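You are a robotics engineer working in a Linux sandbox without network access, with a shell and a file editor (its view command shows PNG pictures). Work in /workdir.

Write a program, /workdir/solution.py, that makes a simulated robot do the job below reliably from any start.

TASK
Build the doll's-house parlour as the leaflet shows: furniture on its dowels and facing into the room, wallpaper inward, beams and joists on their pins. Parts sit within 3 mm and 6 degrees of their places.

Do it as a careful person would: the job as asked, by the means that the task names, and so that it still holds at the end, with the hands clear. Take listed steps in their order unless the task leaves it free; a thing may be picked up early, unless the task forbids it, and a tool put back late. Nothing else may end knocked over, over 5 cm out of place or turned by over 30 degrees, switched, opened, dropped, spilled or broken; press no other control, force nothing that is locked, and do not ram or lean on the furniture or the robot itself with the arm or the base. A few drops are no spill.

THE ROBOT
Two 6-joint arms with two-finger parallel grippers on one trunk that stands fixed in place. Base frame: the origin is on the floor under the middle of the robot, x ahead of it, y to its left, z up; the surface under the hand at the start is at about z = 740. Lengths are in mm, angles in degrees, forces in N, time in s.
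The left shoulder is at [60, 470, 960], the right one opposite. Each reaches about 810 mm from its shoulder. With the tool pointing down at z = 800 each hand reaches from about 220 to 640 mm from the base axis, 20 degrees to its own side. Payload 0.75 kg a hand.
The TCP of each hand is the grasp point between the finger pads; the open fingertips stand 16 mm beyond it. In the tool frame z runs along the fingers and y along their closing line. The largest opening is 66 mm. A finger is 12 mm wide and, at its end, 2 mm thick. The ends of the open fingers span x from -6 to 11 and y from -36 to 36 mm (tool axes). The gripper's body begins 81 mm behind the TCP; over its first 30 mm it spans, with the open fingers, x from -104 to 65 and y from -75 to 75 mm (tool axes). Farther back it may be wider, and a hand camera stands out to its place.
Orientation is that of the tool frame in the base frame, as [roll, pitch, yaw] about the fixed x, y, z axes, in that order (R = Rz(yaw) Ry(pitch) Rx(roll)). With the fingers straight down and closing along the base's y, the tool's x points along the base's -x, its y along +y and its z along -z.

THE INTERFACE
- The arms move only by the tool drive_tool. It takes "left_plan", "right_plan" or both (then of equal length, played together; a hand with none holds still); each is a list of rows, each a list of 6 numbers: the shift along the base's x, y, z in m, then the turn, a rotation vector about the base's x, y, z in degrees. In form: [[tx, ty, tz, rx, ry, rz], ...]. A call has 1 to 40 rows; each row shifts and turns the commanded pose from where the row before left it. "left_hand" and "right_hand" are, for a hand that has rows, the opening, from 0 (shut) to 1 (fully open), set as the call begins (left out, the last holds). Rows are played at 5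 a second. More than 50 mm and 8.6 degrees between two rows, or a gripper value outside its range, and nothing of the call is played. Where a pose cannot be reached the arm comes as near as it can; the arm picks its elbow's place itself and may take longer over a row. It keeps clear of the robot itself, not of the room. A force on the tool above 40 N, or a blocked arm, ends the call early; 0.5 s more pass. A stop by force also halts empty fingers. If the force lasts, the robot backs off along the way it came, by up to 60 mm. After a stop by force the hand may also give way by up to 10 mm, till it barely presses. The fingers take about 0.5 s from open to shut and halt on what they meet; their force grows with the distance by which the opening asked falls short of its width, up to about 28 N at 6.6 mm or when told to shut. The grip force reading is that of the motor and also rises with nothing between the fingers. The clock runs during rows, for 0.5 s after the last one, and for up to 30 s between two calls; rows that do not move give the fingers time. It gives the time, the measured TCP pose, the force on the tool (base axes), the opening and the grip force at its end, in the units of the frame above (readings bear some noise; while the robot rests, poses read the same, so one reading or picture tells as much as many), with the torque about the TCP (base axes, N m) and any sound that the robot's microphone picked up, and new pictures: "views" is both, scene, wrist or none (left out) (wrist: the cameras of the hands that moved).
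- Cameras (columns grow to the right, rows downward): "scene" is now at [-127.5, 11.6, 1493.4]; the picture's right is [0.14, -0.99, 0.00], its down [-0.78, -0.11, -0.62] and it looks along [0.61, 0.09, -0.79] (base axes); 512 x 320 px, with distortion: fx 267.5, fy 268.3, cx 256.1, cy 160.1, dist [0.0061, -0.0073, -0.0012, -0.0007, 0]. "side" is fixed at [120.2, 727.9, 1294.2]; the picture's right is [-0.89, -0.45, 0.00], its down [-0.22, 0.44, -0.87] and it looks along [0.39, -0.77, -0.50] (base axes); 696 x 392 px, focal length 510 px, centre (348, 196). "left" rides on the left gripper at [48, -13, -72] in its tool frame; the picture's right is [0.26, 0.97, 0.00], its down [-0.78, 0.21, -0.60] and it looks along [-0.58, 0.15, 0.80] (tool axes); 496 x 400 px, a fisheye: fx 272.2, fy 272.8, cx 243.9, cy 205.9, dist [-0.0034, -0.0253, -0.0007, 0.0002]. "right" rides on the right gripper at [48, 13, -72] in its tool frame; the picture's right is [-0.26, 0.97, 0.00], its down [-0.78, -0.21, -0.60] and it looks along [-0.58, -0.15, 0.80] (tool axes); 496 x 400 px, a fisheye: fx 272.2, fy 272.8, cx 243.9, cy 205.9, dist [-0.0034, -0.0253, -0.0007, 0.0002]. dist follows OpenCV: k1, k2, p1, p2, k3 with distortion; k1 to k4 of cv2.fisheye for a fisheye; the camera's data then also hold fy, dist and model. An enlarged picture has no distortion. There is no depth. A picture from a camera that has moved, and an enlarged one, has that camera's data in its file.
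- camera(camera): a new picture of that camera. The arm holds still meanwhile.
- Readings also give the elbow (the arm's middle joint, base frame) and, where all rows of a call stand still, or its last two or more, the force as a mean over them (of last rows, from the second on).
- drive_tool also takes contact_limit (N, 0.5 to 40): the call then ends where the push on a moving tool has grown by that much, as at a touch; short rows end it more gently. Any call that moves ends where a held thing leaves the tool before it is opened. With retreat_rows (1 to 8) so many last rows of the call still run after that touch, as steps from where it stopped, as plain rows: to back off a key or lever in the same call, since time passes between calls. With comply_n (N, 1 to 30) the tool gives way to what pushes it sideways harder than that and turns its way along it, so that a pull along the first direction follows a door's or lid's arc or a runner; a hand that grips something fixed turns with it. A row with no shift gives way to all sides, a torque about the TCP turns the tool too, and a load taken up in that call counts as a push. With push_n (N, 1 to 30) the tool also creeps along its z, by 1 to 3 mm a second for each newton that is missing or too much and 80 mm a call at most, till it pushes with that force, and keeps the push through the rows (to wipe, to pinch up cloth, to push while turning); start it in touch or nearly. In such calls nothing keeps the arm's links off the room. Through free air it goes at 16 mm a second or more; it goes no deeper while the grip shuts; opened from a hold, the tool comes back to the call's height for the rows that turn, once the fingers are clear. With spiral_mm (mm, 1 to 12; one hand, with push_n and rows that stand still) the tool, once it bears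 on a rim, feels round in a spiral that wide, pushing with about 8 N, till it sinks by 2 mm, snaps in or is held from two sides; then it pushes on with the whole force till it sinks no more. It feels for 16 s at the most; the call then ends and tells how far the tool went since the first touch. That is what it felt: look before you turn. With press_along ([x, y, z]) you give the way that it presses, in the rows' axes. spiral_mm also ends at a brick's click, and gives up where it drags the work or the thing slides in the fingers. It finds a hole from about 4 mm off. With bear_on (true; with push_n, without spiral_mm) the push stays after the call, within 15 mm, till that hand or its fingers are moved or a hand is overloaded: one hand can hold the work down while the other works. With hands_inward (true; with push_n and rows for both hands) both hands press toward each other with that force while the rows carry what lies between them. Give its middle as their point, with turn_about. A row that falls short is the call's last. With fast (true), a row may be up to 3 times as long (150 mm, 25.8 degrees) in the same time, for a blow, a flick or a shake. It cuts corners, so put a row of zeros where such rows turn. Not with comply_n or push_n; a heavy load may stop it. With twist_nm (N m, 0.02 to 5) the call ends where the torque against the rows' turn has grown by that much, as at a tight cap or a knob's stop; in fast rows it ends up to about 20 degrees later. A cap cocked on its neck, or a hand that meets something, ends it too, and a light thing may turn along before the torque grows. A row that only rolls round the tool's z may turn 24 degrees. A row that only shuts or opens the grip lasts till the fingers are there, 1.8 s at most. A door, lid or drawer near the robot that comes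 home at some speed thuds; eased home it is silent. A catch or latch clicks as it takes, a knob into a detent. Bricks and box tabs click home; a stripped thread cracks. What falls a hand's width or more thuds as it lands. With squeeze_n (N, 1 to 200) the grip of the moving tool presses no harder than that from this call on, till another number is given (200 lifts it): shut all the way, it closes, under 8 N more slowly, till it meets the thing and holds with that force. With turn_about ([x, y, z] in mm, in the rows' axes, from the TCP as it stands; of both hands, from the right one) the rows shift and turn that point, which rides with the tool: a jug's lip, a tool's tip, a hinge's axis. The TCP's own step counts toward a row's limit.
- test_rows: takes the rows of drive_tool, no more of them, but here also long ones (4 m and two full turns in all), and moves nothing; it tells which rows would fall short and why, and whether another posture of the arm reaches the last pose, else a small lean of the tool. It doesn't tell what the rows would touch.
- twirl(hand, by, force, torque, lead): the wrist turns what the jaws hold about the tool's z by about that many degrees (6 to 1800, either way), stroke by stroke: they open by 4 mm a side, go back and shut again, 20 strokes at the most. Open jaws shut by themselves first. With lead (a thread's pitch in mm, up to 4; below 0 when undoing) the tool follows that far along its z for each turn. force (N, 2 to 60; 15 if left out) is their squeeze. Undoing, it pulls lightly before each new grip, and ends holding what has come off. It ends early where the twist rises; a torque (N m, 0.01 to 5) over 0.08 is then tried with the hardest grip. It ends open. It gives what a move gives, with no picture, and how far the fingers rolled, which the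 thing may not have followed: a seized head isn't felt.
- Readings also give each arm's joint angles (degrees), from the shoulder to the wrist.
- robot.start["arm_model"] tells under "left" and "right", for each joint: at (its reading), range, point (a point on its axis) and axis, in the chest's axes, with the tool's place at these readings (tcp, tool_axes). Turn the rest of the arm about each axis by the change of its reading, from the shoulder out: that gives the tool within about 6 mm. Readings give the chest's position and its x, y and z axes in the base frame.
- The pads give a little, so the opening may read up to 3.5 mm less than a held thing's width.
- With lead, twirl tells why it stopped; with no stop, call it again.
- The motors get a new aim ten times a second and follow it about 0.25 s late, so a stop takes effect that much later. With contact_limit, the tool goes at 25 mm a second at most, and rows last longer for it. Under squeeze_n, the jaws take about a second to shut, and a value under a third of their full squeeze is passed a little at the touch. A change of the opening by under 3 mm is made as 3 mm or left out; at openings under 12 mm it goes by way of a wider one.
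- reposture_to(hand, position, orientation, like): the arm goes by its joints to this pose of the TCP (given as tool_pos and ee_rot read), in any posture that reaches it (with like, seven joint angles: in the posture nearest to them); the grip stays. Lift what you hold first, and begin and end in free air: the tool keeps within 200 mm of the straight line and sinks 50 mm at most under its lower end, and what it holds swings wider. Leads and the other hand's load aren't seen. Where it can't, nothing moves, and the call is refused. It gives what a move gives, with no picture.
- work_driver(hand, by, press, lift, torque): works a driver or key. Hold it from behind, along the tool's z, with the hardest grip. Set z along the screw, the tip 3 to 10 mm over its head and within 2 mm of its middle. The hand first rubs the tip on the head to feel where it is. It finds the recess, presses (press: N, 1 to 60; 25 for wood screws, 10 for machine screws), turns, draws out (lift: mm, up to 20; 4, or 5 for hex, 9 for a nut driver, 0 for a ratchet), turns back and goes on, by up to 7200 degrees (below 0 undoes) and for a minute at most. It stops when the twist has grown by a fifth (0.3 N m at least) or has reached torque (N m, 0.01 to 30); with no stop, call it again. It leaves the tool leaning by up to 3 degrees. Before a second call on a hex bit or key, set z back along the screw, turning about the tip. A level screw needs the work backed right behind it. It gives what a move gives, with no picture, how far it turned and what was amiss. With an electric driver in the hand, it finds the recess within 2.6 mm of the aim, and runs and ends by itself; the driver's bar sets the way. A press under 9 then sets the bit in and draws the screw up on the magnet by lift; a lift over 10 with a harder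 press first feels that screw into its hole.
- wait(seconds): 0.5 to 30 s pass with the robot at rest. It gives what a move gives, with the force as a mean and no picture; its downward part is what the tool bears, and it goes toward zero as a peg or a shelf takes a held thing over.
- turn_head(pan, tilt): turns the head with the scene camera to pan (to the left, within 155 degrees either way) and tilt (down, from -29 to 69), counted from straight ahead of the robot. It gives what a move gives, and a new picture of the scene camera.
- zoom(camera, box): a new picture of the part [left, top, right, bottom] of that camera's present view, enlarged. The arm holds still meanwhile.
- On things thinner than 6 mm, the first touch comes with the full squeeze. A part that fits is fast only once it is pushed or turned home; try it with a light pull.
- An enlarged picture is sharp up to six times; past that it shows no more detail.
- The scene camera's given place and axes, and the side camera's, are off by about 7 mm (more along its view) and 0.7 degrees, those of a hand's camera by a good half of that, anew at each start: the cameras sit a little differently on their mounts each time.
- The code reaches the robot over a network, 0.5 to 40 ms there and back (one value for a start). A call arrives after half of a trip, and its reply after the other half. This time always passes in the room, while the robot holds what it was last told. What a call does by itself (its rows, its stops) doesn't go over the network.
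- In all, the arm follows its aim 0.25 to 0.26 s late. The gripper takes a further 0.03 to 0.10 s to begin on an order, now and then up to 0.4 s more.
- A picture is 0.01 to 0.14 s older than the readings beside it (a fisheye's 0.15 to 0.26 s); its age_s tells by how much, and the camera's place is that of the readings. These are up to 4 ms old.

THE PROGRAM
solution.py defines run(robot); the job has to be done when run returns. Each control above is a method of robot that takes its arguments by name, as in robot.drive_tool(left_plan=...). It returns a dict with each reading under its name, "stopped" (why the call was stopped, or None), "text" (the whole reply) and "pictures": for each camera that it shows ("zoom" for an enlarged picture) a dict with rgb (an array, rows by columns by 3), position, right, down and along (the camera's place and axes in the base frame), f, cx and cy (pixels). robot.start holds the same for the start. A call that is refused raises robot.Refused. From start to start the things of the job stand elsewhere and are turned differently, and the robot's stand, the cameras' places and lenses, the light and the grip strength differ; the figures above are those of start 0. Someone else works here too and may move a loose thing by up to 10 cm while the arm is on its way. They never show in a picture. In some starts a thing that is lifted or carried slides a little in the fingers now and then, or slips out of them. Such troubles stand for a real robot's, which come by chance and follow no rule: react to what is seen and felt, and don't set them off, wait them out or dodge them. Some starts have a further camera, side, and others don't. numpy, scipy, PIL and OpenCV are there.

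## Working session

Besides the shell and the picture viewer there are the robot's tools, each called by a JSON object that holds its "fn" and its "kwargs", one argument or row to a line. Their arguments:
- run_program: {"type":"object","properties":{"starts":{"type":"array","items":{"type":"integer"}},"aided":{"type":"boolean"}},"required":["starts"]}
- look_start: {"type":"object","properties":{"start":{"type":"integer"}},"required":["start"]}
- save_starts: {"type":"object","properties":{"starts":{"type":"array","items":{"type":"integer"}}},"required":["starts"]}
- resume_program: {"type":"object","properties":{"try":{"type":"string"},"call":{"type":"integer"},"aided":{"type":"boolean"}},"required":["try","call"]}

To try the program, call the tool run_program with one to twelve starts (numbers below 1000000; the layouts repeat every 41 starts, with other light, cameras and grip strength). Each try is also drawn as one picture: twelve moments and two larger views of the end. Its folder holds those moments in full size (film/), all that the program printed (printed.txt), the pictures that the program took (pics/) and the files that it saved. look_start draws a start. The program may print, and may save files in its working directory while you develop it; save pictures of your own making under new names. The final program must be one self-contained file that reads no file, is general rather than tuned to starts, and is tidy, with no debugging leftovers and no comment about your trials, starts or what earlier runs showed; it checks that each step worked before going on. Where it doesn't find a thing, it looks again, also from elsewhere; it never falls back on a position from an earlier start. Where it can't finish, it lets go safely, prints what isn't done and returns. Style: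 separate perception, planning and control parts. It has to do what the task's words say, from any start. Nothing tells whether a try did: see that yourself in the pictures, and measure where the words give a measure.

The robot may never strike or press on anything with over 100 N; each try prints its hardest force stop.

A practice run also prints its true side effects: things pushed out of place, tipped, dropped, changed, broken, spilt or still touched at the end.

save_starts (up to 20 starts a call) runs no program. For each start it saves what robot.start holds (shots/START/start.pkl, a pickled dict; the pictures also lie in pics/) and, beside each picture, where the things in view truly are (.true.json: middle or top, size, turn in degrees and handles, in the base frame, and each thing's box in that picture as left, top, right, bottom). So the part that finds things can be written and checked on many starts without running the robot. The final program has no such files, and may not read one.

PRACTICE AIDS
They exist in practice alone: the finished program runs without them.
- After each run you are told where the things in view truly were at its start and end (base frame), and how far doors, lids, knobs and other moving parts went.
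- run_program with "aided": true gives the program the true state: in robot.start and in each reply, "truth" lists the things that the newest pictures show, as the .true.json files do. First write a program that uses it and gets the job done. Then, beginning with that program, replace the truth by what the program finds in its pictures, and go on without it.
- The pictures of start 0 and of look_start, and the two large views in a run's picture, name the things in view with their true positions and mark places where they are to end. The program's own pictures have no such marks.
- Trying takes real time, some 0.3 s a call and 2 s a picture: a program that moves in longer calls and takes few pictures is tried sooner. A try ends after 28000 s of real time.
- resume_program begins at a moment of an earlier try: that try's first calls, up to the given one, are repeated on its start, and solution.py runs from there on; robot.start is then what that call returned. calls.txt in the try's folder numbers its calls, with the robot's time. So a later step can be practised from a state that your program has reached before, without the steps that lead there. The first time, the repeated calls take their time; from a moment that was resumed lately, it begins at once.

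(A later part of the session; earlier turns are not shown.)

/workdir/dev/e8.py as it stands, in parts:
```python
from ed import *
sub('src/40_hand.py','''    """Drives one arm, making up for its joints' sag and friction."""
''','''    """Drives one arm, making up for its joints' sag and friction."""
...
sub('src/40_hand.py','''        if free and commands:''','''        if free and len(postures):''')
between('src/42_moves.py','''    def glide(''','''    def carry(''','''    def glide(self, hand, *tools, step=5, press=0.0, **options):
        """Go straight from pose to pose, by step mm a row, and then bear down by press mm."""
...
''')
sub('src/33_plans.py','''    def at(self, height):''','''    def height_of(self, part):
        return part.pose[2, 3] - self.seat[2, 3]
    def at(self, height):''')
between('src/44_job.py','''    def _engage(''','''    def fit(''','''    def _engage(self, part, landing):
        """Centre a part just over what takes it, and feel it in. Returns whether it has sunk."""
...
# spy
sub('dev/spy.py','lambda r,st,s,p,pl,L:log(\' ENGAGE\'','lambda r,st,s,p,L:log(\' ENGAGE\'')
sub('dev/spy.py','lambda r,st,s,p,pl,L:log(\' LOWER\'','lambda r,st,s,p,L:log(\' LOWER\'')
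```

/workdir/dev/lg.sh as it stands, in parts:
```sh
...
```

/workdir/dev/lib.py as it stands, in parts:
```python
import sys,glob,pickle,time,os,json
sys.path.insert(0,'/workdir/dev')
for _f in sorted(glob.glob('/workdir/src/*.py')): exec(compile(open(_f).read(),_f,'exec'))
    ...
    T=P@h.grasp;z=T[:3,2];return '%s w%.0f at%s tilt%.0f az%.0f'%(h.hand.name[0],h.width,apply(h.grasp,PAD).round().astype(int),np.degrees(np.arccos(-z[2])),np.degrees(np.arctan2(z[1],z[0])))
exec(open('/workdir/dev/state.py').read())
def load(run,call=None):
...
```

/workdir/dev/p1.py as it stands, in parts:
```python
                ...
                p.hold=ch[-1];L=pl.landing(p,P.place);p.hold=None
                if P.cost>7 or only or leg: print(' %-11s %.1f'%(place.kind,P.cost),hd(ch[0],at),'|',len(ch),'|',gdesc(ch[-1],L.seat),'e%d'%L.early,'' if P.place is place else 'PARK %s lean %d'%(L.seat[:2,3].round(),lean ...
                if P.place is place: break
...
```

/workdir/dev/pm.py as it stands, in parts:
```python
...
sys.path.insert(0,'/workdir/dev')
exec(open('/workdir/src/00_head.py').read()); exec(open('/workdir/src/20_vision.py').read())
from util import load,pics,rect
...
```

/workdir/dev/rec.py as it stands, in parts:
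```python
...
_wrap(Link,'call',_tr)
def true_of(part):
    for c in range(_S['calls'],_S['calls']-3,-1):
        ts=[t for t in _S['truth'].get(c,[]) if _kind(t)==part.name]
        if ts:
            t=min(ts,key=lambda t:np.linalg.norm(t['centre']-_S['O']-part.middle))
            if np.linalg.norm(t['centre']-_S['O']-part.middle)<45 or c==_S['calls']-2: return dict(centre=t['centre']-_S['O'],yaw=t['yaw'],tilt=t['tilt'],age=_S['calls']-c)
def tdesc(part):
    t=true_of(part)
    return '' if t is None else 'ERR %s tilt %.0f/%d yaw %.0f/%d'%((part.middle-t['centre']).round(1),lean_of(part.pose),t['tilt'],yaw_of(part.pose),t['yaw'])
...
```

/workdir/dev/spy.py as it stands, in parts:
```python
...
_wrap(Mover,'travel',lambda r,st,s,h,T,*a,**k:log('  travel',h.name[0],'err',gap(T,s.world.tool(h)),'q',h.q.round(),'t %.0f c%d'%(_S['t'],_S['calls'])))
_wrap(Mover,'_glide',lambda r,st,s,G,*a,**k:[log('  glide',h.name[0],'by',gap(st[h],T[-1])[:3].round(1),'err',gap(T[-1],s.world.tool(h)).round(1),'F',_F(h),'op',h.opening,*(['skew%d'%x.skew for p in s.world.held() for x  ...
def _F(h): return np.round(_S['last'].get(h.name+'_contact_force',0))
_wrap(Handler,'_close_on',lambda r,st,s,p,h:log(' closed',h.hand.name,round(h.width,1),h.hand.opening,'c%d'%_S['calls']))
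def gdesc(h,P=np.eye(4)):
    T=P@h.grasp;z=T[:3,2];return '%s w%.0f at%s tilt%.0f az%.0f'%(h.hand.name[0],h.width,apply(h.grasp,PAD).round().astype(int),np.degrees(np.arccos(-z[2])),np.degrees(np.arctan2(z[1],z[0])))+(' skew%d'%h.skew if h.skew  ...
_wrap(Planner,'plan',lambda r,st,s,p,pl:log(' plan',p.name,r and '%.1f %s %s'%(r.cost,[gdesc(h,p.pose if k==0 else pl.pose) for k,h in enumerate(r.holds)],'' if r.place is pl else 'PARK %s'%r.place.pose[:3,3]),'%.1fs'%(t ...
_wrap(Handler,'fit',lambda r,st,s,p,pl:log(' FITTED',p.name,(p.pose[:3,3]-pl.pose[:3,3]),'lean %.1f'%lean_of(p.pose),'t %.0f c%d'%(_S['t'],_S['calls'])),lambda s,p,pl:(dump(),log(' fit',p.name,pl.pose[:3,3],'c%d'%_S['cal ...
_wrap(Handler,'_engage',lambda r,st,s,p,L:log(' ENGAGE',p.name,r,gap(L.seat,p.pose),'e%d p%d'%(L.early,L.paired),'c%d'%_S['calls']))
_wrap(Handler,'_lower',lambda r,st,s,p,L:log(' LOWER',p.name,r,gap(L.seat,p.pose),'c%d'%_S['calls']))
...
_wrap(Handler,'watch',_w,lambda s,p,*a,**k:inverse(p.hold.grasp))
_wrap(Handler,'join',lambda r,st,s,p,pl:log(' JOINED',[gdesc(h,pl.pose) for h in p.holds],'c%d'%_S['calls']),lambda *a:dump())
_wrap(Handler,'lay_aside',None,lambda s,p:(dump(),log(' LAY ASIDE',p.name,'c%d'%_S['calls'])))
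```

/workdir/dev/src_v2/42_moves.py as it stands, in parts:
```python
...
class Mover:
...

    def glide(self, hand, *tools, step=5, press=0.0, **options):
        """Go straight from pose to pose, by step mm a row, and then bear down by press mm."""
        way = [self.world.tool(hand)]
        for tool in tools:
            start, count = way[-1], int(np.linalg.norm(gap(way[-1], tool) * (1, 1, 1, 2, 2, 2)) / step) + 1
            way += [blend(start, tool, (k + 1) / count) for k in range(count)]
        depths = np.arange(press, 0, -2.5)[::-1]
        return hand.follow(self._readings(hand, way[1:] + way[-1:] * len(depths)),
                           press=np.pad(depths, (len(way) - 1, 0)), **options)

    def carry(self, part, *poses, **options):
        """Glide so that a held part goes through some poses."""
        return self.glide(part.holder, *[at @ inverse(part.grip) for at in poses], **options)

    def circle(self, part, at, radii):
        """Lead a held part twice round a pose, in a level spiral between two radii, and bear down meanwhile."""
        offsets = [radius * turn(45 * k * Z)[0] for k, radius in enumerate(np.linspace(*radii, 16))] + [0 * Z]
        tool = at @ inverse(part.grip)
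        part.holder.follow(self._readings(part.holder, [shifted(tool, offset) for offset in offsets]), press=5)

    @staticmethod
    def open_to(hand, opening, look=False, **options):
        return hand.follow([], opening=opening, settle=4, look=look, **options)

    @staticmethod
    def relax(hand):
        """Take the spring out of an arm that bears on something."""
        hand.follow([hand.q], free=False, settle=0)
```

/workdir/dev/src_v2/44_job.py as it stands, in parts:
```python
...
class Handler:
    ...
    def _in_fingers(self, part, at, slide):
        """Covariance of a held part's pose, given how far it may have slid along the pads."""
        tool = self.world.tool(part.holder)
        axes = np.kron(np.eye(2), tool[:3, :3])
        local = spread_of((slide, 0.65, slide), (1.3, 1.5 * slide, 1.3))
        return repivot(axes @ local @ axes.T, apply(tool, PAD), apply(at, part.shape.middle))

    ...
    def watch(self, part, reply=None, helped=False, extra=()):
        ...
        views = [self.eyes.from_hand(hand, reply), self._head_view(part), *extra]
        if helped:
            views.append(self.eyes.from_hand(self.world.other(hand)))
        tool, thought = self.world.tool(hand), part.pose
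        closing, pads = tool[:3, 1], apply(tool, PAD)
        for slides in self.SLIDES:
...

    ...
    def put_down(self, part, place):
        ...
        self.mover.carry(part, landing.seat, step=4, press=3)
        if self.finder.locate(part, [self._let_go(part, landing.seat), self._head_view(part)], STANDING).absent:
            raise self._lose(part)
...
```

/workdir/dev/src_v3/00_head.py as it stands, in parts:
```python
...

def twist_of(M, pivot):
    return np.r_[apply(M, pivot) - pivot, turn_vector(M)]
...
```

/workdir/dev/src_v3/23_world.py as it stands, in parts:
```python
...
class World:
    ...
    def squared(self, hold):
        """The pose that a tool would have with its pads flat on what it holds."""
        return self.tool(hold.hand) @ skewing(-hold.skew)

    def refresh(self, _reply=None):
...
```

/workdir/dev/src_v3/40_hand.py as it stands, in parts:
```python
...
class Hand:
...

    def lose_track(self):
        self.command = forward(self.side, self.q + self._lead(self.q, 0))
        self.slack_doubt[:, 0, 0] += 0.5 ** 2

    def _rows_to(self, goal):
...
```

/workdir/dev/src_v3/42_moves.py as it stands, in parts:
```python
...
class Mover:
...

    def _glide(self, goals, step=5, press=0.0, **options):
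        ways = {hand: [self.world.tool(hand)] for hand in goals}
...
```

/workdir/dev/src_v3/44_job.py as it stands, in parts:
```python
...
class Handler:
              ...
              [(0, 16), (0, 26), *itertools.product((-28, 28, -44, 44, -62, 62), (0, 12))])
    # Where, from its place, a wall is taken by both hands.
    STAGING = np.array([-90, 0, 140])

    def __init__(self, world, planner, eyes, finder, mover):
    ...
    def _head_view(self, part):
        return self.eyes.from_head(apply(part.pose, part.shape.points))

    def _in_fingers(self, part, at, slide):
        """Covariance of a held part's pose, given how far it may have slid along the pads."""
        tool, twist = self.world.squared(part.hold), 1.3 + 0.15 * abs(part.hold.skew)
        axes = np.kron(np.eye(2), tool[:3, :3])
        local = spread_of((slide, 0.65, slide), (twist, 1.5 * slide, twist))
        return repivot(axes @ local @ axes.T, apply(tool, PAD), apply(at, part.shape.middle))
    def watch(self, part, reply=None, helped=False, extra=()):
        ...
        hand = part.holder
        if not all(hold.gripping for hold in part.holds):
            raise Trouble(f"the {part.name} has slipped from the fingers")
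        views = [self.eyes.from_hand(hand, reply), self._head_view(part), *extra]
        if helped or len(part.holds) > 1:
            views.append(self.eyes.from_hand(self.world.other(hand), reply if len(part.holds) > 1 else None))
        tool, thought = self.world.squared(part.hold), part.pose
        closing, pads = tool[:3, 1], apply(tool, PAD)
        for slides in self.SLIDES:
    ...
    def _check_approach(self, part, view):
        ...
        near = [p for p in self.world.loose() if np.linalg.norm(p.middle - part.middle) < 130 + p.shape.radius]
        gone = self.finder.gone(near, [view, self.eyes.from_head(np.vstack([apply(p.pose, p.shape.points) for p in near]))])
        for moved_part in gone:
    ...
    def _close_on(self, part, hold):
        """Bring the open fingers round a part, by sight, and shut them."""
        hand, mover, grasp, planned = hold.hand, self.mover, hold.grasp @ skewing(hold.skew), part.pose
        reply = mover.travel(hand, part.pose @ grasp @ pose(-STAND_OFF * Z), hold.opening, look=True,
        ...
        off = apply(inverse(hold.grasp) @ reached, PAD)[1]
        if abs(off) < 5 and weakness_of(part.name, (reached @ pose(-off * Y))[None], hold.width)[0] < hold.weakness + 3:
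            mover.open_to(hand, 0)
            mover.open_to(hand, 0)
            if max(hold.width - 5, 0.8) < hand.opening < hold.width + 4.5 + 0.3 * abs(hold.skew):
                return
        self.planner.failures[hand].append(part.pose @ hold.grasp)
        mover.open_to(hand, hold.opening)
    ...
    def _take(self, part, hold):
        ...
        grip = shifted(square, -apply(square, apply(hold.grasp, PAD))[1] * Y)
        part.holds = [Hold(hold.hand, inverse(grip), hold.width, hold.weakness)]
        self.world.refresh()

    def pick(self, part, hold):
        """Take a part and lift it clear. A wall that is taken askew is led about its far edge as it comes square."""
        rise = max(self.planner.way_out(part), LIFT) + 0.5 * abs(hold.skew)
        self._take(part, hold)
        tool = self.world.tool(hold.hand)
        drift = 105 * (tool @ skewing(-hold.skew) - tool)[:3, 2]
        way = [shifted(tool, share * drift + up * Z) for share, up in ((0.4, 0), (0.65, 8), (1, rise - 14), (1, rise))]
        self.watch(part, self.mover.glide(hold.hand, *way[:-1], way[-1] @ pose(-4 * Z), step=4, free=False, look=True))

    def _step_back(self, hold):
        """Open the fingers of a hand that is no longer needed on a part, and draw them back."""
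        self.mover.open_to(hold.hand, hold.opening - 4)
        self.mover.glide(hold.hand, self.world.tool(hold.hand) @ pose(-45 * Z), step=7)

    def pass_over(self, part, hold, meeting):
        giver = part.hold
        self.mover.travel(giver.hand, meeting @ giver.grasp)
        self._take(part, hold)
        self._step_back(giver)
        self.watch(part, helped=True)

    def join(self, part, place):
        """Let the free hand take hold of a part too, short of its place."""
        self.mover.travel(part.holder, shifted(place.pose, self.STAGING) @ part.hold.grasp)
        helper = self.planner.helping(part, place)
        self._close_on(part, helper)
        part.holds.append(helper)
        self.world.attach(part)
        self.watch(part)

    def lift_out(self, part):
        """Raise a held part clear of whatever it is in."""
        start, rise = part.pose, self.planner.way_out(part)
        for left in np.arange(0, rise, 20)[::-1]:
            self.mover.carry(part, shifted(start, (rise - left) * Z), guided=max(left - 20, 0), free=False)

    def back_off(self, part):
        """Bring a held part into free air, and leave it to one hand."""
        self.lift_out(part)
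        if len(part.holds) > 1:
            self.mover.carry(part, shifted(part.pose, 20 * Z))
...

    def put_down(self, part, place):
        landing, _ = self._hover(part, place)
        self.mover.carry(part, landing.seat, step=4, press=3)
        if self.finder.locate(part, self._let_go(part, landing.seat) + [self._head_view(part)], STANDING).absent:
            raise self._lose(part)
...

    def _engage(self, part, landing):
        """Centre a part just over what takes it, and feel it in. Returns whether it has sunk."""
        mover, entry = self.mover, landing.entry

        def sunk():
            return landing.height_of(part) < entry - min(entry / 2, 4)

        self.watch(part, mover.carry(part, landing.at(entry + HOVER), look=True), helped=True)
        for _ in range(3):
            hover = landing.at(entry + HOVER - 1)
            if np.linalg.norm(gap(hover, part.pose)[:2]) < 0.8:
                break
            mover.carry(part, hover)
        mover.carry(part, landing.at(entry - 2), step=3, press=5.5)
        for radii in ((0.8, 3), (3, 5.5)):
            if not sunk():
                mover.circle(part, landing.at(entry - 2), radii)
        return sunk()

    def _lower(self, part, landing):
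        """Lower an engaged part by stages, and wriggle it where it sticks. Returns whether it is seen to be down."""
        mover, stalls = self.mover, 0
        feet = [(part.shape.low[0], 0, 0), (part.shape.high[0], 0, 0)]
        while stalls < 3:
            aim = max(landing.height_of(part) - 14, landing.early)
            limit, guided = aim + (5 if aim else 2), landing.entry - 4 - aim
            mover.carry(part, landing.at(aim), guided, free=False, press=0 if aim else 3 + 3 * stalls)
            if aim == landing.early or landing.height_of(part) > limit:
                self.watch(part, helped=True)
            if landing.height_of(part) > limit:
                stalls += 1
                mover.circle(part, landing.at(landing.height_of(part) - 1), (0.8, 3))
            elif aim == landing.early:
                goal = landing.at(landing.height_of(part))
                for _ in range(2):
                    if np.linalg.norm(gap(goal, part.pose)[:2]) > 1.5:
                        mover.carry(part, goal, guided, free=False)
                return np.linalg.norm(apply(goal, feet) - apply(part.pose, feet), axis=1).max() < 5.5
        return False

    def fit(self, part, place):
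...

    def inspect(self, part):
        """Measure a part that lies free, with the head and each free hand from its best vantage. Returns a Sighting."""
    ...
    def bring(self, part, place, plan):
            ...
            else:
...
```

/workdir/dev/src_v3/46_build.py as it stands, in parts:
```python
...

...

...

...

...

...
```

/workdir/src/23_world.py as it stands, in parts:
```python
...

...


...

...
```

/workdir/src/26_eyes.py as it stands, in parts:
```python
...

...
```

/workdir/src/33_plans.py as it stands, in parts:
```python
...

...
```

```bash
cd /workdir && dev/lg.sh 031 49 | sed -n 604,700p | cut -c1-170
```

```text
PART door wall c551 cpu 270 wall 1556
 plan door wall 6.8 ['l w4 at[-40 0 76] tilt61 az-89', 'r w4 at[0 0 99] tilt30 az-0'] 6.3s
 look l [-1.13 7.39 -2.21 0.63 0.04 0.35] sd [0.39 0.31 0.32 0.07 0.08 0.06]
 travel l err [0.61 -1.33 1.77 -0.24 0.07 -0.1] q [-13. 29. 119. 68. 71. 31.] t 1060 c554
 look l [0.05 1.28 -0.86 0.23 -0.05 0.06] sd [0.3 0.24 0.24 0.06 0.06 0.06]
 fit#156 door wall free d [1.4 0.6 0.5 0.3 -1.7 0.3] ('sh 0.84 b857', [123, 159]) at [-44.6 272.1 0.1] lean 3.2 yaw -90.1 ERR [0.1 0.3 -0.2] tilt 3/3 yaw -90/-90
 glide l by [-2. -17.3 -10.] err [-0.1 -1.2 -0.4 -0.1 0.1 0.] F [-2. 0. -1.] op 18.0
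 fit#157 door wall free d [0.1 0.5 -0.2 0.1 -0.2 0.] ('sh 0.80 b348', [120]) at [-44.6 272.6 -0.1] lean 3.5 yaw -90.0 ERR [-0.1 0.6 -0.4] tilt 3/3 yaw -90/-90
 glide l by [0.4 -10.9 -6.5] err [-0. -0.8 -0.8 0. 0.3 -0.] F [-0. 1. -1.] op 18.0
 fit#158 door wall free d [-0. 0.1 -0.1 0. -0. -0.] ('sh 0.82 b342', [120]) at [-44.6 272.7 -0.2] lean 3.5 yaw -90.0 ERR [-0.2 0.7 -0.5] tilt 3/3 yaw -90/-90
 open l 0 -> 3.0 grip 20.8 F [1. -1. 0.]
 open l 0 -> 3.0 grip 21.2 F [-0. -2. -0.]
 closed left 4.0 3.0 c559
 glide l by [-0.1 3.5 30.] err [0. -1.2 -1.5 0.1 0.1 0.] F [0. -1. -1.] op 3.0
 fit#159 door wall held d [1. -0.4 0.3 -0.1 -0.5 0.2] ('sh 0.87 b811', [77, 188]) at [-44.6 275.2 28.1] lean 3.6 yaw -90.0 ERR [-0.2 0. -0.3] tilt 4/3 yaw -90/-90
 plan door wall 6.2 ['l w4 at[-40 0 75] tilt60 az-88', 'r w4 at[0 0 99] tilt30 az-0'] 3.5s
 travel l err [1.32 -0.21 -1.3 0.22 0.08 0.61] q [73. 15. 112. -62. 35. -106.] t 1086 c563
 travel r err [0.04 0.55 1.04 -0.09 -0.18 0.38] q [41. 32. 77. 51. 73. 60.] t 1090 c564
 look r [-0.17 -0.72 -0.79 -0.12 -0.09 0.13] sd [0.48 0.38 0.41 0.06 0.1 0.05]
 fit#160 door wall held d [-0.5 -0. -0.7 -0.2 0.6 -0.1] ('sh 0.82 b670', [76, 126, 74]) at [-136.5 19.7 80.1] lean 21.5 yaw -38.5 ERR [-0.9 0.9 -0.9] tilt 21/22 yaw -39/-
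 glide r by [-8.4 12.2 -14.2] err [0.3 0.9 0.6 0. 0.3 -0.4] F [-1. -1. 0.] op 18.2
 look r [0.03 -0.07 -0.32 -0.05 0.02 -0.09] sd [0.45 0.37 0.38 0.06 0.09 0.05]
 fit#161 door wall held d [0.3 0.1 -0.5 -0.4 -0.3 -0.2] ('sh 0.77 b176', [80]) at [-136.4 19.7 79.7] lean 21.0 yaw -38.8 ERR [-1.1 1.3 -1.1] tilt 21/22 yaw -39/-38
 glide r by [-6.6 8.5 -9.8] err [1.5 -0.2 0.6 0.2 -0.1 -0.3] F [-0. 0. -0.] op 18.2
 fit#162 door wall held d [-0.4 0.6 -0.2 0.1 -0.1 0.1] ('sh 0.78 b180', [83]) at [-136.8 20.1 79.5] lean 21.0 yaw -38.6 ERR [-1.6 1.7 -2.4] tilt 21/21 yaw -39/-38
 rec9 door wall BAD 
 open r 0 -> 3.0 grip 21.8 F [-1. -1. -0.]
 open r 0 -> 3.0 grip 20.7 F [-0. -1. 0.]
 closed right 4.0 3.0 c570
 open l 14.0 -> 14.0 grip 0.0 F [0. -1. 0.]
 glide l by [-28.7 15.4 31.1] err [0.9 -0.5 0. 0. -0.1 -0.2] F [1. -0. 0.] op 14.0
 look l [-0.14 -0.03 0.23 -0.04 0.08 0.04] sd [0.4 0.47 0.4 0.06 0.07 0.05]
 fit#163 door wall held d [0. -0.3 0.8 0.6 0.2 0.2] ('sh 0.82 b654', [70, 130, 92]) at [-136.1 20.4 80.9] lean 21.7 yaw -38.5 ERR [-0.7 0.4 -1.2] tilt 22/22 yaw -38/-38
 plan door wall 1.2 ['r w4 at[1 0 99] tilt47 az123'] 1.8s
 fit door wall [0. -100. 18.] c575
 look r [-0.05 2.22 0.2 0.66 -0.09 0.13] sd [0.54 0.49 0.4 0.06 0.08 0.04]
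 travel r err [0.55 1.25 3.13 0.02 -0.11 0.07] q [52. 28. 66. -24. 70. -120.] t 1119 c578
 look r [-0.57 -0.63 -0.28 -0.04 0.12 -0.06] sd [0.5 0.44 0.34 0.05 0.08 0.04]
 fit#164 door wall held d [-1.5 0.1 -0.6 0. 0.9 -0.2] ('sh 0.80 b154', [68, 11]) at [-1.5 -99.3 143.3] lean 0.9 yaw 179.9 ERR [0.3 -0.1 -1.9] tilt 1/0 yaw 180/180
 travel l err [1.05 4.14 1.29 0.22 -0.33 0.05] q [33. 27. 74. 44. 59. -129.] t 1125 c580
 look r [-0.13 -0.16 -0.06 0.01 0.01 -0.] sd [0.48 0.42 0.33 0.05 0.08 0.04]
 look l [-0.19 -0.1 0.24 -0.12 0.24 -0.] sd [0.43 0.43 0.55 0.07 0.09 0.07]
 fit#165 door wall held d [0.7 0.1 1.9 0.2 -1.1 -0.] ('sh 0.83 b502', [67, 11, 173]) at [-0.7 -99.2 145.4] lean 0.3 yaw 179.8 ERR [0.1 -0.2 0.2] tilt 0/0 yaw 180/180
 glide r by [1.1 -0.3 -12.4] err [0.7 1.4 0.7 0.1 -0.2 -0.2] F [1. 0. 0.] op 3.0
 look r [-0.25 0.03 -0.12 -0. 0.01 0.02] sd [0.47 0.4 0.31 0.05 0.08 0.04]
 look l [0.22 0.09 -0.13 -0.04 0.08 -0.01] sd [0.41 0.4 0.51 0.07 0.08 0.06]
 fit#166 door wall held d [-0. 0. 0.4 -0. -0.1 0.] ('sh 0.81 b487', [65, 6, 168]) at [0.8 -98.4 134.] lean 0.3 yaw 179.8 ERR [-0.5 -0.2 0.8] tilt 0/0 yaw 180/180
 glide r by [-0.3 -1.5 -2.] err [-0.9 2.7 -1.6 0.1 -0. 0.6] F [3. 2. -0.] op 3.0
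 glide r by [0.9 -2.7 1.6] err [-1.1 0.9 -1.7 -0.2 0.1 -0.] F [-1. -2. -2.] op 3.0
 glide r by [1.1 -0.9 1.7] err [-1.2 1.1 -1.5 -0.1 0.1 0.1] F [-2. -2. -1.] op 3.0
 glide r by [1.2 -1.1 -4.5] err [0.5 1.5 2.3 0.1 -0.5 0.2] F [-3. -1. 4.] op 3.0
 CIRCLE (0.8, 3) from [1.42 1.65 2.32] to [1.7 2.16 2.14]
 CIRCLE (3, 5.5) from [1.7 2.16 2.14] to [-1.21 1.55 -5.64]
 ENGAGE door wall True [-1.21 1.55 102.36 -0.26 0.3 0.18] e0 p0 c592
 glide r by [0.7 -2. -14.] err [3.3 -0.3 3.1 0.2 -0.4 -0.2] F [1. 1. 2.] op 3.0
 glide r by [-3.3 0.3 -14.] err [4. -0.5 4.6 0.3 -0.8 0.] F [3. 3. 4.] op 3.0
 glide r by [-4. 0.5 -13.9] err [4. -0.1 5. 0.5 -0.7 -0.3] F [3. 2. 2.] op 3.0
 look l [0.26 0.14 -0.03 -0.02 0.07 -0.03] sd [0.4 0.39 0.49 0.07 0.08 0.07]
 fit#167 door wall held d [-41.7 0.1 12.7 0. 27.2 -0.] ('sh 0.77 b423', [64, 5, 124]) at [-36.6 -98.8 103.9] lean 26.5 yaw 179.6 ERR [0.4 -0.1 0.1] tilt 27/26 yaw 180/180
 SLIDE door wall tool axes [3.51 -0.06 -0.51 -0.22 -27.18 0.24] down [-0.5 0.01 0.87] c598
 CIRCLE (0.8, 3) from [-36.63 1.18 1.] to [2.25 0.16 -4.6]
 glide r by [-2.4 -0.6 -14.] err [2.7 0.8 2.7 0.4 -0.4 0.] F [0. 2. 1.] op 3.1
 glide r by [-2.7 -0.8 -13.9] err [2.1 0.5 -1.4 0. 0.1 -0.3] F [0. 0. 0.] op 3.1
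 glide r by [-2.1 -0.5 -14.] err [1.3 1.3 0.6 0.2 -0.2 0.] F [1. 1. 0.] op 3.1
 glide r by [-1.3 -1.3 -14.] err [0.2 1.6 -0.5 0.1 0. 0.] F [-1. -1. 0.] op 3.1
 glide r by [-0.2 -1.6 -14.] err [0.9 3.1 6.5 0.5 -0.6 0.1] F [-1. -2. 4.] op 3.1
 look r [-0.48 0.8 -0.9 0.05 0.09 0.14] sd [0.57 0.45 0.59 0.11 0.09 0.11]
 look l [0.17 0.36 -0.01 -0.04 0.03 -0.01] sd [0.39 0.37 0.48 0.06 0.08 0.06]
 fit#168 door wall held d [-3.9 2.2 -12.7 1. 1.5 -0.5] ('sh 0.36 b13', [22, 18, 43]) at [-2.6 -93. 22.8] lean 1.8 yaw 179.8 ERR [18.3 1.9 -21.5] tilt 2/34 yaw 180/-179
 rec10 door wall BAD ABSENT
 fit#169 door wall held d [-48.7 -3.2 30.1 -1.3 33.5 1.4] ('sh 0.83 b450', [65, 20, 92]) at [-51.3 -96.2 52.8] lean 34.5 yaw -179.1 ERR [-0.8 0.2 -0.9] tilt 35/34 yaw -17
 SLIDE door wall tool axes [1.99 -0.04 0.65 0.25 -35.03 -0.24] down [-0.84 0.01 0.55] c607
 CIRCLE (0.8, 3) from [-51.32 3.82 1.] to [-14.51 17.17 3.98]
 glide r by [15.1 -16.2 -13.9] err [-17.3 21.4 13.2 1.2 -1.5 2.5] F [-11. 1. 10.] op 3.2
 look r [0. 0. 0. 0. 0. 0.] sd [0.78 0.81 0.92 0.18 0.17 0.18]
 look l [0. 0. 0. 0. 0. 0.] sd [0.45 0.44 0.54 0.09 0.11 0.09]
 fit#170 door wall held d [7. -1.6 0.4 -0.9 -4.2 -1.4] ('sh 0.79 b408', [70, 52, 121]) at [-8. -78. 55.6] lean 5.7 yaw -178.9 ERR [0.7 -1. -1.8] tilt 6/6 yaw -179/-178
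 SLIDE door wall tool axes [-0.12 0.08 0.23 -1.29 4.18 -1.11] down [-1. 0.02 -0.05] c612
 CIRCLE (0.8, 3) from [-7.96 22.03 1.] to [-8.43 8.91 -3.81]
 LOWER door wall False [-8.43 8.91 32.82 0.19 0.18 1.09] c613
 glide r by [0. 0. 8.] err [0.1 -0.1 -6. -0.2 0.3 -0.1] F [0. -0. -2.] op 3.1
 glide r by [-0.1 0.1 26.] err [0.8 1.8 -3.8 -0.3 0.3 0.] F [1. 2. -2.] op 3.1
 glide r by [-0.8 -1.8 23.8] err [0.6 1.5 -3.2 -0.1 0.2 0.] F [1. 2. -1.] op 3.1
 glide r by [-0.6 -1.5 23.2] err [0.2 0.6 -3.9 -0.3 0.2 0.] F [1. 2. -1.] op 3.1
 glide r by [-0.2 -0.6 23.9] err [0.2 -0.7 -3.6 -0.2 0.1 -0.2] F [0. -0. -1.] op 3.1
 glide r by [7.9 -7.7 -2.3] err [-1.4 1.6 -1.2 -0.1 0.1 0.] F [-0. -0. -1.] op 3.1
 look r [0. 0. 0. 0. 0. 0.] sd [0.76 0.82 0.92 0.18 0.16 0.17]
 look l [0. 0. 0. 0. 0. 0.] sd [0.45 0.44 0.54 0.09 0.11 0.1]
 fit#171 door wall held d [7.1 1.7 0.7 1.1 -4.5 1.1] ('sh 0.77 b449', [60, 51, 139]) at [5.5 -96.9 132.5] lean 4.5 yaw -178.9 ERR [0.4 -1.6 -0.9] tilt 4/5 yaw -179/-179
 SLIDE door wall tool axes [0.3 0.21 -0.12 1.23 4.47 0.97] down [-1. 0.02 0.05] c621
 glide r by [1.3 -1.3 0.4] err [0. 0.4 -4.4 -0.2 0.3 0.] F [-0. -1. -1.] op 3.1
 glide r by [-0. -0.4 -1.6] err [0.3 0.2 -4.6 -0.2 0.3 -0.1] F [2. 2. -1.] op 3.1
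 ENGAGE door wall True [-0.15 -0.03 103.33 -0.17 0.26 -0.1] e0 p0 c623
 glide r by [-0.3 -0.2 -14.] err [0.5 0.8 1.9 0.2 -0.1 -0.1] F [-1. -0. 0.] op 3.1
 glide r by [-0.5 -0.8 -14.] err [0.6 1.5 -0.8 -0.1 -0.1 0.1] F [-0. 1. -1.] op 3.1
 glide r by [-0.6 -1.5 -14.] err [0.4 0.9 0.3 0.1 -0.3 0.1] F [1. 1. -1.] op 3.1
 glide r by [-0.4 -0.9 -14.] err [0.3 0.3 -2. -0.2 -0. 0.1] F [1. 0. -2.] op 3.1
```

```bash
cd /workdir && cat > /tmp/e1.py <<'EOF'
import sys; sys.path.insert(0,'/workdir/dev')
from ed import *
between('src/42_moves.py','    def _glide(self',None,'''    def glide(self, hand, *tools, step=5, press=0.0, **options):
        """Go straight from pose to pose, by step mm a row, and then bear down by press mm."""
        way = []
        for start, stop in zip((self.world.tool(hand), *tools), tools):
            count = 1 + int(np.linalg.norm(gap(start, stop) * (1, 1, 1, 2, 2, 2)) / step)
            way += [blend(start, stop, (k + 1) / count) for k in range(count)]
        depths = np.arange(press, 0, -2.5)[::-1]
        return hand.follow(self._readings(hand, way + way[-1:] * len(depths)), press=np.pad(depths, (len(way), 0)), **options)

    def carry(self, part, at, **options):
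        """Glide so that a held part comes to a pose."""
        return self.glide(part.holder, at @ part.hold.grasp, **options)

    def centre(self, part, at):
        """Let a held part down to a pose again and again, each joint always from the same side, till it lies there closely."""
        hand = part.holder
        goal, above = self._readings(hand, [shifted(at, rise * Z) @ part.hold.grasp for rise in (0, 6)])
        start = goal + np.copysign(np.maximum(np.abs(above - goal), 0.3), above - goal)
        for _ in range(5):
            hand.follow([start], free=False)
            hand.doubt_command(0.2)
            hand.follow(np.linspace(start, goal, 3)[1:])
            if np.abs(apply(part.pose, part.feet) - apply(at, part.feet))[:, :2].max() < 0.45:
                break

    def circle(self, part, at, radii):
        """Lead a held part twice round a pose, in a level spiral between two radii, and bear down meanwhile."""
        offsets = [radius * turn(45 * k * Z)[0] for k, radius in enumerate(np.linspace(*radii, 16))] + [0 * Z]
        part.holder.follow(self._readings(part.holder, [shifted(at, by) @ part.hold.grasp for by in offsets]), press=5)

    @staticmethod
    def open_to(hand, opening, look=False):
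        return hand.follow([], opening=opening, settle=4, look=look)

    def release(self, hold):
        """Take the spring out of an arm, and open its fingers."""
        hold.hand.follow([hold.hand.q], free=False, settle=0)
        self.open_to(hold.hand, max(hold.opening - 7, hold.hand.opening + 7))
''')
sub('src/40_hand.py','''    def lose_track(self):
        self.command = forward(self.side, self.q + self._lead(self.q, 0))
        self.slack_doubt[:, 0, 0] += 0.5 ** 2
''','''    def doubt_command(self, angle):
        self.slack_doubt[:, 0, 0] += angle ** 2

    def lose_track(self):
        self.command = forward(self.side, self.q + self._lead(self.q, 0))
        self.doubt_command(0.5)
''')
sub('src/23_world.py','''        self.hold, self.place = None, None
''','''        self.hold, self.place = None, None
        self.feet = np.array([(x, 0, self.shape.low[2]) for x in (self.shape.low[0], self.shape.high[0])])
''')
sub('src/26_eyes.py','''        world, low, high = self.world, part.shape.low, part.shape.high
        known = np.linalg.inv(spread_of(2, 2)) + sum(self._information(view, part) for view in views)
        feet = apply(part.pose, [(low[0], 0, low[2]), (high[0], 0, low[2])])
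''','''        world, feet = self.world, apply(part.pose, part.feet)
        known = np.linalg.inv(spread_of(2, 2)) + sum(self._information(view, part) for view in views)
''')

f='src/44_job.py'
sub(f,'''    # Where, from its place, a wall is taken by both hands.
    STAGING = np.array([-90, 0, 140])
''','')
sub(f,'return self.eyes.from_head(apply(part.pose, part.shape.points))','return self.eyes.from_head(part.corners)')
sub(f,'''        tool, twist = self.world.squared(part.hold), 1.3 + 0.15 * abs(part.hold.skew)
''','''        tool = self.world.tool(part.holder)
''')
sub(f,'(twist, 1.5 * slide, twist)','(1.3, 1.5 * slide, 1.3)')
sub(f,'if not all(hold.gripping for hold in part.holds):','if not part.hold.gripping:')
sub(f,'''        if helped or len(part.holds) > 1:
            views.append(self.eyes.from_hand(self.world.other(hand), reply if len(part.holds) > 1 else None))
        tool, thought = self.world.squared(part.hold), part.pose
''','''        if helped:
            views.append(self.eyes.from_hand(self.world.other(hand)))
        tool, thought = self.world.tool(hand), part.pose
''')
sub(f,'np.vstack([apply(p.pose, p.shape.points) for p in near])','np.vstack([p.corners for p in near])')
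sub(f,'hold.grasp @ skewing(hold.skew), part.pose','hold.grasp, part.pose')
sub(f,' @ skewing(-hold.skew)\n        off','\n        off')
sub(f,' + 4.5 + 0.3 * abs(hold.skew):',' + 4.5:')
sub(f,'part.holds = [Hold(hold.hand, inverse(grip), hold.width, hold.weakness)]','part.hold = Hold(hold.hand, inverse(grip), hold.width, hold.weakness)')
between(f,'    def pick(self','    def put_down(self','''    def pick(self, part, hold):
        """Take a part and lift it clear."""
        rise = max(self.planner.way_out(part), LIFT)
        self._take(part, hold)
        low, high = (shifted(self.world.tool(hold.hand), up * Z) for up in (rise - 14, rise))
        self.watch(part, self.mover.glide(hold.hand, low, high @ pose(-4 * Z), step=4, free=False, look=True))

    def pass_over(self, part, hold, meeting):
        giver = part.hold
        self.mover.travel(giver.hand, meeting @ giver.grasp)
        self._take(part, hold)
        self.mover.open_to(giver.hand, giver.opening - 4)
        self.mover.glide(giver.hand, self.world.tool(giver.hand) @ pose(-45 * Z), step=7)
        self.watch(part, helped=True)

    def lift_out(self, part):
        """Raise a held part clear of whatever it is in."""
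        start, rise = part.pose, self.planner.way_out(part)
        for left in np.arange(0, rise, 20)[::-1]:
            self.mover.carry(part, shifted(start, (rise - left) * Z), free=False)

    def _hover(self, part, place):
        """Bring a held part over its place, and see how it lies in the fingers. Returns its Landing and the views."""
        for _ in range(3):
            landing = self.planner.landing(part, place)
            if landing is None:
                break
            hover = landing.at(place.entry + HOVER + 8)
            views = self.watch(part, self.mover.travel(part.holder, hover @ part.hold.grasp, look=True))
            if difference(part.name, part.pose, hover) < 5:
                return landing, views
        raise Trouble(f"the {part.name} has shifted in the fingers")

    def _let_go(self, part, rest):
        """Open the fingers and draw them back. Returns what the hand then sees."""
        hand = part.holder
        self.mover.release(part.hold)
        tool, part.hold, part.pose = self.world.tool(hand), None, rest
        reply = self.mover.glide(hand, shifted(tool, Z) @ pose(-14 * Z), shifted(tool, 4 * Z) @ pose(-36 * Z), look=True)
        return self.eyes.from_hand(hand, reply)

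''')
sub(f,'self._let_go(part, landing.seat) + [self._head_view(part)], STANDING','[self._let_go(part, landing.seat), self._head_view(part)], STANDING')
between(f,'    def _engage(self','    def inspect(self','''    def _engage(self, part, landing):
        """Centre a part just over what takes it, and feel it in. Returns whether it has sunk.

        Posts tip over with whatever rubs their tops, so a wall can only be tried straight.
        """
        mover, entry = self.mover, landing.entry

        def sunk():
            return landing.height_of(part) < entry - min(entry / 2, 4)

        hover, started = landing.at(entry + HOVER), part.hold.grasp
        self.watch(part, mover.carry(part, hover, look=True), helped=True)
        if np.linalg.norm(gap(started, part.hold.grasp)) > 9:
            raise Trouble(f"the {part.name} has shifted in the fingers")
        mover.centre(part, landing.at(entry + HOVER - 1))
        mover.carry(part, landing.at(entry - 2), step=3, press=5.5)
        for radii in ((0.8, 3), (3, 5.5)):
            if not sunk() and part.name not in WALLS:
                mover.circle(part, landing.at(entry - 2), radii)
        return sunk()

    def _lower(self, part, landing):
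        """Lower an engaged part by stages, and wriggle it where it sticks. Returns whether it is seen to be down."""
        mover, stalls = self.mover, 0

        def astray(limit):
            goal = landing.at(landing.height_of(part))
            return np.linalg.norm(apply(goal, part.feet) - apply(part.pose, part.feet), axis=1).max() > limit

        for stage in itertools.count():
            aim = max(landing.height_of(part) - (14 if stage else 8), landing.early)
            limit = aim + (4 if aim else 2)
            mover.carry(part, landing.at(aim), free=False, press=0 if aim else 3 + 3 * stalls)
            if not stage or aim == landing.early or landing.height_of(part) > limit:
                self.watch(part, helped=True)
            if astray(7.5) or stalls == 3:
                return False
            if landing.height_of(part) > limit:
                stalls += 1
                mover.circle(part, landing.at(landing.height_of(part) - 1), (0.8, 3))
            elif aim == landing.early:
                for _ in range(2):
                    if np.linalg.norm(gap(landing.seat, part.pose)[:2]) > 1.5:
                        mover.carry(part, landing.at(landing.height_of(part)), free=False)
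                return not astray(5.5)

    def fit(self, part, place):
        landing, views = self._hover(part, place)
        self._post_watcher(part, place, landing, views)
        self.watch(part, helped=True)
        for _ in range(8 if part.name in WALLS else 4):
            if self._engage(part, landing) and self._lower(part, landing):
                break
            self.lift_out(part)
        else:
            self.planner.failures[part.holder].append(landing.seat @ part.hold.grasp)
            raise Trouble(f"the {part.name} does not go in")
        watcher = self.world.other(part.holder)
        views = [self._let_go(part, landing.seat), self.eyes.from_hand(watcher), self._head_view(part)]
        hung = [(shifted(landing.seat, rise * Z), SEATED) for rise in np.arange(6, landing.early + 7, 6)]
        if self.finder.locate(part, views, SEATED, hung, flips=True).absent:
            raise self._lose(part)
        if not place.takes(part):
            raise Trouble(f"the {part.name} does not sit right")

''')
sub(f,'''                if self.planner.landing(part, place).paired:
                    self.join(part, place)
''','')
EOF
python3 /tmp/e1.py; grep -n "skew\|holds\b" src/4*.py | head -30
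```

```text
src/44_job.py:249:                self.pick(part, plan.holds[0])
src/44_job.py:250:            elif len(plan.holds) > 1:
src/44_job.py:251:                self.pass_over(part, plan.holds[1], plan.meetings[0])
src/46_build.py:103:            part.holds = [hold for hold in part.holds if hold.gripping]
src/46_build.py:104:            if part.holds:
```

```bash
cd /workdir && cat > src/45_slide.py <<'EOF'


# ======================================================================================
# Control: sliding the mat
# ======================================================================================

class Slider:
    """Slides the mat over the bench, with one hand on the post rack and one on a rail."""

    def __init__(self, world, planner, eyes, mover):
        self.world, self.planner, self.eyes, self.mover = world, planner, eyes, mover

    def _way_to(self, draw):
        """The motion that leaves the mat drawn in by some mm from its home, and how far that moves its corners."""
        M = self.world.bench.pose @ pose(-draw * X)
        return M, np.linalg.norm(apply(M, MAT_CORNERS) - MAT_CORNERS, axis=1).max()

    def _take(self, hold):
        hand, mover = hold.hand, self.mover
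        self.eyes.from_hand(hand, mover.travel(hand, hold.grasp @ pose(-STAND_OFF * Z), hold.opening, look=True))
        self.eyes.from_hand(hand, mover.glide(hand, hold.grasp @ pose(-14 * Z), look=True))
        for _ in range(3):
            if np.linalg.norm(gap(hold.grasp, self.world.tool(hand))[:3]) > 1.5:
                mover.glide(hand, hold.grasp)
        if not mover.shut(hold):
            self.planner.failures[hand].append(hold.grasp)
            raise Trouble(f"the {hand.name} hand found no hold on the mat")

    def _tow(self, draw):
        """The arms are soft, so their aims run ahead, step by step, till the mat is seen to have arrived."""
        world, hands = self.world, self.world.hands
        aims = [hand.q for hand in hands]
        for _ in range(24):
            M, left = self._way_to(draw)
            if left < 0.8:
                return
            step, tools = blend(np.eye(4), M, min(0.85, 15 / left)), np.array([world.tool(hand) for hand in hands])
            ways = {hand: np.linspace(aim, aim + world.reckoning.readings(hand.side, step @ tool) - hand.q, 5)[1:]
                    for hand, aim, tool in zip(hands, aims, tools)}
            aims = [way[-1] for way in ways.values()]
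            drive(ways, free=False)
            self.eyes.shift_kit(level_motion(tools[:, :3, 3], np.array([world.tool(hand)[:3, 3] for hand in hands])))
            if not self.eyes.follow_kit():
                raise Trouble("the mat does not show where the hands have taken it")
            if any(np.linalg.norm(gap(hand.read_tool, forward(hand.side, aim))[:3]) > 60 for hand, aim in zip(hands, aims)):
                raise Trouble("the mat does not slide")
        raise Trouble("the mat does not come to its place")

    def slide(self, draw):
        M, left = self._way_to(draw)
        if left < 2:
            return
        holds, taken = [self.planner.towing(hand, M) for hand in self.world.hands], []
        if not all(holds):
            raise Trouble("the mat cannot be taken hold of")
        try:
            for hold in holds:
                taken.append(hold)
                self._take(hold)
            self._tow(draw)
        finally:
            self.mover.release(*taken)
        for hold in holds:
            self.mover.glide(hold.hand, self.world.tool(hold.hand) @ pose(-STAND_OFF * Z))
            self.mover.rest(hold.hand)
EOF
cat > /tmp/e2.py <<'EOF'
import sys; sys.path.insert(0,'/workdir/dev')
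from ed import *
sub('src/00_head.py','''def twist_of(''','''def level_motion(old, new):
    """The motion on a level surface that takes two points to two others."""
    a, b = (complex(*(pair[1] - pair[0])[:2]) for pair in (old, new))
    return motion(np.r_[(new - old).mean(0) * (1, 1, 0), np.angle(b / a, deg=True) * Z], old.mean(0))


def twist_of(''')
between('src/42_moves.py','    def release(self',None,'''    def shut(self, hold):
        """Shut the fingers of a hold. Returns whether something of the right width is between them."""
        for _ in range(2):
            self.open_to(hold.hand, 0)
        return max(hold.width - 5, 0.8) < hold.hand.opening < hold.width + 4.5

    def release(self, *holds):
        """Take the spring out of the arms, and open their fingers."""
        drive({hold.hand: [hold.hand.q] for hold in holds}, free=False, settle=0)
        for hold in holds:
            self.open_to(hold.hand, max(hold.opening - 7, hold.hand.opening + 7))
''')
f='src/44_job.py'
sub(f,'''        if abs(off) < 5 and weakness_of(part.name, (reached @ pose(-off * Y))[None], hold.width)[0] < hold.weakness + 3:
            mover.open_to(hand, 0)
            mover.open_to(hand, 0)
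            if max(hold.width - 5, 0.8) < hand.opening < hold.width + 4.5:
                return
''','''        weakness = weakness_of(part.name, (reached @ pose(-off * Y))[None], hold.width)[0]
        if abs(off) < 5 and weakness < hold.weakness + 3 and mover.shut(hold):
            return
''')
sub(f,'''        hover, started = landing.at(entry + HOVER), part.hold.grasp
        self.watch(part, mover.carry(part, hover, look=True), helped=True)
        if np.linalg.norm(gap(started, part.hold.grasp)) > 9:
            raise''','''        hover = landing.at(entry + HOVER)
        self.watch(part, mover.carry(part, hover, look=True), helped=True)
        if difference(part.name, part.pose, hover) > 9:
            raise''')
sub(f,'''            if astray(7.5) or stalls == 3:
                return False
            if landing.height_of(part) > limit:
                stalls += 1
''','''            stuck = landing.height_of(part) > limit
            stalls += stuck
            if astray(7.5) or stalls == 3:
                return False
            if stuck:
''')
sub(f,'''        self.watch(part, helped=True)
        for _ in range(8 if''','''        self.watch(part, helped=True)
        grasp = part.hold.grasp
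        for _ in range(8 if''')
sub(f,'''            self.lift_out(part)
        else:
            self.planner.failures''','''            self.lift_out(part)
            if np.linalg.norm(gap(grasp, part.hold.grasp)) > 9:
                raise Trouble(f"the {part.name} has shifted in the fingers")
        else:
            self.planner.failures''')
f='src/46_build.py'
sub(f,'''        self.handler = Handler(world, self.planner, eyes, self.finder, self.mover)
''','''        self.handler = Handler(world, self.planner, eyes, self.finder, self.mover)
        self.slider = Slider(world, self.planner, eyes, self.mover)
''')
sub(f,'''    def prepare(self):
''','''    def prepare(self):
        self.eyes.calibrate_head()
''')
sub(f,'''            part.holds = [hold for hold in part.holds if hold.gripping]
            if part.holds:
                self.handler.back_off(part)
''','''            if part.hold.gripping:
                self.handler.lift_out(part)
''')
sub(f,'np.vstack([apply(p.pose, p.shape.points) for p in group])','np.vstack([p.corners for p in group])')
between(f,'    def build(self','def set_up','''    def _assemble(self, steps):
        """Fill the first open place, again and again, until a last look shows none. Returns whether it came to that."""
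        tries, troubled = {place: 0 for step in steps for place in step}, False
        while True:
            try:
                self.eyes.follow_kit()
                if troubled or all(place.part for place in tries):
                    self._recover()
                elif self._take_stock() and self.finder.missing():
                    self._seek()
            except MISHAPS as mishap:
                print(f"While looking round: {mishap}")
            place, step = next(((place, step) for step in steps for place in step if not place.part), (None, None))
            if place is None or tries[place] >= self.ATTEMPTS:
                return place is None
            tries[place], troubled = tries[place] + 1, False
            try:
                self._fill(place, step, tries[place] % 4 == 0)
            except MISHAPS as mishap:
                troubled = True
                print(f"At the {place.kind}: {mishap}")

    def _free_hands(self):
        for part in self.world.held():
            with contextlib.suppress(*MISHAPS):
                self.handler.lay_aside(part)

    def _slide(self, draw):
        self._free_hands()
        for attempt in range(0 if self.world.held() else 3):
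            try:
                self.eyes.follow_kit()
                if attempt:
                    self._recover()
                return self.slider.slide(draw)
            except MISHAPS as mishap:
                print(f"While sliding the mat: {mishap}")

    def build(self, steps):
        """Furnish the room, raise the rest with the mat drawn near, and look it all over with the mat back home."""
        self._assemble(steps[:2])
        self._slide(self.planner.handy_draw())
        if self._assemble(steps):
            self._slide(0)
            self._assemble(steps)

    def withdraw(self):
        """Set down whatever is still held, leave the mat at home, and take the hands clear."""
        self._slide(0)
        for hand in self.world.hands:
            with contextlib.suppress(*MISHAPS):
                self.mover.rest(hand)


''')
sub('src/33_plans.py','''        draw = (self.world.reckoning.kit @ self.world.bench.pose)[0, 3] - HANDY_DISTANCE
        return draw if draw > 25 else 0.0
''','''        draw = (self.world.reckoning.kit @ self.world.bench.pose)[0, 3] - HANDY_DISTANCE
        blocked = any(part.on_bench and part.corners[:, 0].min() < MAT_X[0] for part in self.world.parts)
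        return draw if draw > 25 and not blocked else 0.0
''')
sub('src/23_world.py','''        return apply(self.pose, self.shape.points)
''','''        return apply(self.pose, self.shape.points)

    @property
    def on_bench(self):
        return self.corners[:, 2].min() < BENCH_TOP / 2
''')
sub('src/23_world.py','if part.corners[:, 2].min() < BENCH_TOP / 2]:','if part.on_bench]:')
# dev add-ons
f='dev/spy.py'
between(f,"_wrap(Mover,'_glide'","def _F(h)","""_wrap(Mover,'glide',lambda r,st,s,h,*T,**k:log('  glide',h.name[0],'by',gap(st,T[-1])[:3].round(1),'err',gap(T[-1],s.world.tool(h)).round(1),'F',_F(h),'op',h.opening),lambda s,h,*a,**k:s.world.tool(h))
_wrap(Mover,'centre',lambda r,st,s,p,at:log('  centre',(_S['calls']-st)//2,'err',gap(at,p.pose).round(2)),lambda *a:_S['calls'])
_wrap(Eyes,'follow_kit',lambda r,st,s:log('  KIT',r,'moved',gap(st,inverse(s.world.bench.pose))[[0,1,5]],'at',twist_of(inverse(s.world.bench.pose),np.zeros(3))[[0,1,5]],'F',*map(_F,s.world.hands),'c%d'%_S['calls']),lambda s:inverse(s.world.bench.pose))
_wrap(Slider,'slide',lambda r,st,s,d:log('SLID c%d'%_S['calls']),lambda s,d:(dump(),log('SLIDE MAT',d,'c%d'%_S['calls'])))
_wrap(Slider,'_take',lambda r,st,s,h:log(' took',gdesc(h),h.hand.opening,'c%d'%_S['calls']))
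""")
sub(f,"+(' skew%d'%h.skew if h.skew else '')","")
sub(f,"'e%d p%d'%(L.early,L.paired)","'e%d'%L.early")
between(f,"_wrap(Handler,'join'","_wrap(Handler,'lay_aside'","")
f='dev/state.py'
sub(f,"for h in p.holds],place","for h in [p.hold] if h],place")
sub(f,"      failures=","      bench=w.bench.pose,failures=")
sub(f,"if 'holds' in x: p.holds=[mk(Hold,{**h,'hand':byname[h['hand']]}) for h in x['holds']]","if 'holds' in x: p.hold=next((mk(Hold,{**h,'hand':byname[h['hand']]}) for h in x['holds']),None)")
sub(f,"p.holds=[Hold(byname[x['holder']],inverse(x['grip']),x['hold']['width'],x['hold']['weakness'])]","p.hold=Hold(byname[x['holder']],inverse(x['grip']),x['hold']['width'],x['hold']['weakness'])")
sub(f,"    places=[p for s in steps for p in s]\n    for x","    places=[p for s in steps for p in s];w.bench.pose=d.get('bench',np.eye(4))\n    for x")
f='dev/rec.py'
between(f,"def true_of(part)","def tdesc","""def true_of(part):
    bp=_S['B'].world.bench.pose;cen=lambda t:apply(bp,t['centre']-_S['O'])
    for c in range(_S['calls'],_S['calls']-3,-1):
        ts=[t for t in _S['truth'].get(c,[]) if _kind(t)==part.name]
        if ts:
            t=min(ts,key=lambda t:np.linalg.norm(cen(t)-part.middle))
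            if np.linalg.norm(cen(t)-part.middle)<45 or c==_S['calls']-2: return dict(centre=cen(t),yaw=t['yaw'],tilt=t['tilt'],age=_S['calls']-c)
""")
EOF
python3 /tmp/e2.py; ./build.sh; python3 dev/chk.py; cat dev/chk.py | head -30; ls runs/031_start49/st runs/031_start55/st; ls runs/031_start49
```

```text
undefined set()
unused ['_', '_reply']
import ast,builtins,sys
src=open('/workdir/solution.py').read();t=ast.parse(src)
names=set(dir(builtins));attrs=set();used=set()
for n in ast.walk(t):
    if isinstance(n,(ast.FunctionDef,ast.ClassDef)): names.add(n.name)
    elif isinstance(n,ast.Name): (names if isinstance(n.ctx,ast.Store) else used).add(n.id)
    elif isinstance(n,ast.arg): names.add(n.arg)
    elif isinstance(n,ast.alias): names.add(n.asname or n.name)
    elif isinstance(n,ast.ExceptHandler): names.add(n.name)
    elif isinstance(n,ast.Attribute): (attrs if isinstance(n.ctx,ast.Store) else used).add(n.attr)
print('undefined',{n.id for n in ast.walk(t) if isinstance(n,ast.Name) and n.id not in names})
print('unused',sorted(n for n in (names|attrs)-used-set(dir(builtins)) if n and not n.startswith('__')))
runs/031_start49/st:
115.pkl
125.pkl
147.pkl
160.pkl
200.pkl
225.pkl
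235.pkl
26.pkl
262.pkl
273.pkl
297.pkl
308.pkl
338.pkl
364.pkl
37.pkl
390.pkl
401.pkl
425.pkl
435.pkl
462.pkl
472.pkl
507.pkl
520.pkl
551.pkl
575.pkl
63.pkl
711.pkl
755.pkl
774.pkl
791.pkl
808.pkl
825.pkl
842.pkl
859.pkl
877.pkl
894.pkl
91.pkl
911.pkl
928.pkl
936.pkl
938.pkl
940.pkl
942.pkl

runs/031_start55/st:
109.pkl
136.pkl
148.pkl
174.pkl
185.pkl
209.pkl
221.pkl
243.pkl
254.pkl
26.pkl
281.pkl
305.pkl
329.pkl
339.pkl
364.pkl
374.pkl
398.pkl
422.pkl
49.pkl
498.pkl
503.pkl
517.pkl
551.pkl
561.pkl
597.pkl
612.pkl
617.pkl
630.pkl
683.pkl
688.pkl
690.pkl
692.pkl
695.pkl
697.pkl
699.pkl
701.pkl
703.pkl
86.pkl
calls.txt
film
film.png
log.txt
ov
pics
printed.txt
rec
solution.py
st
```

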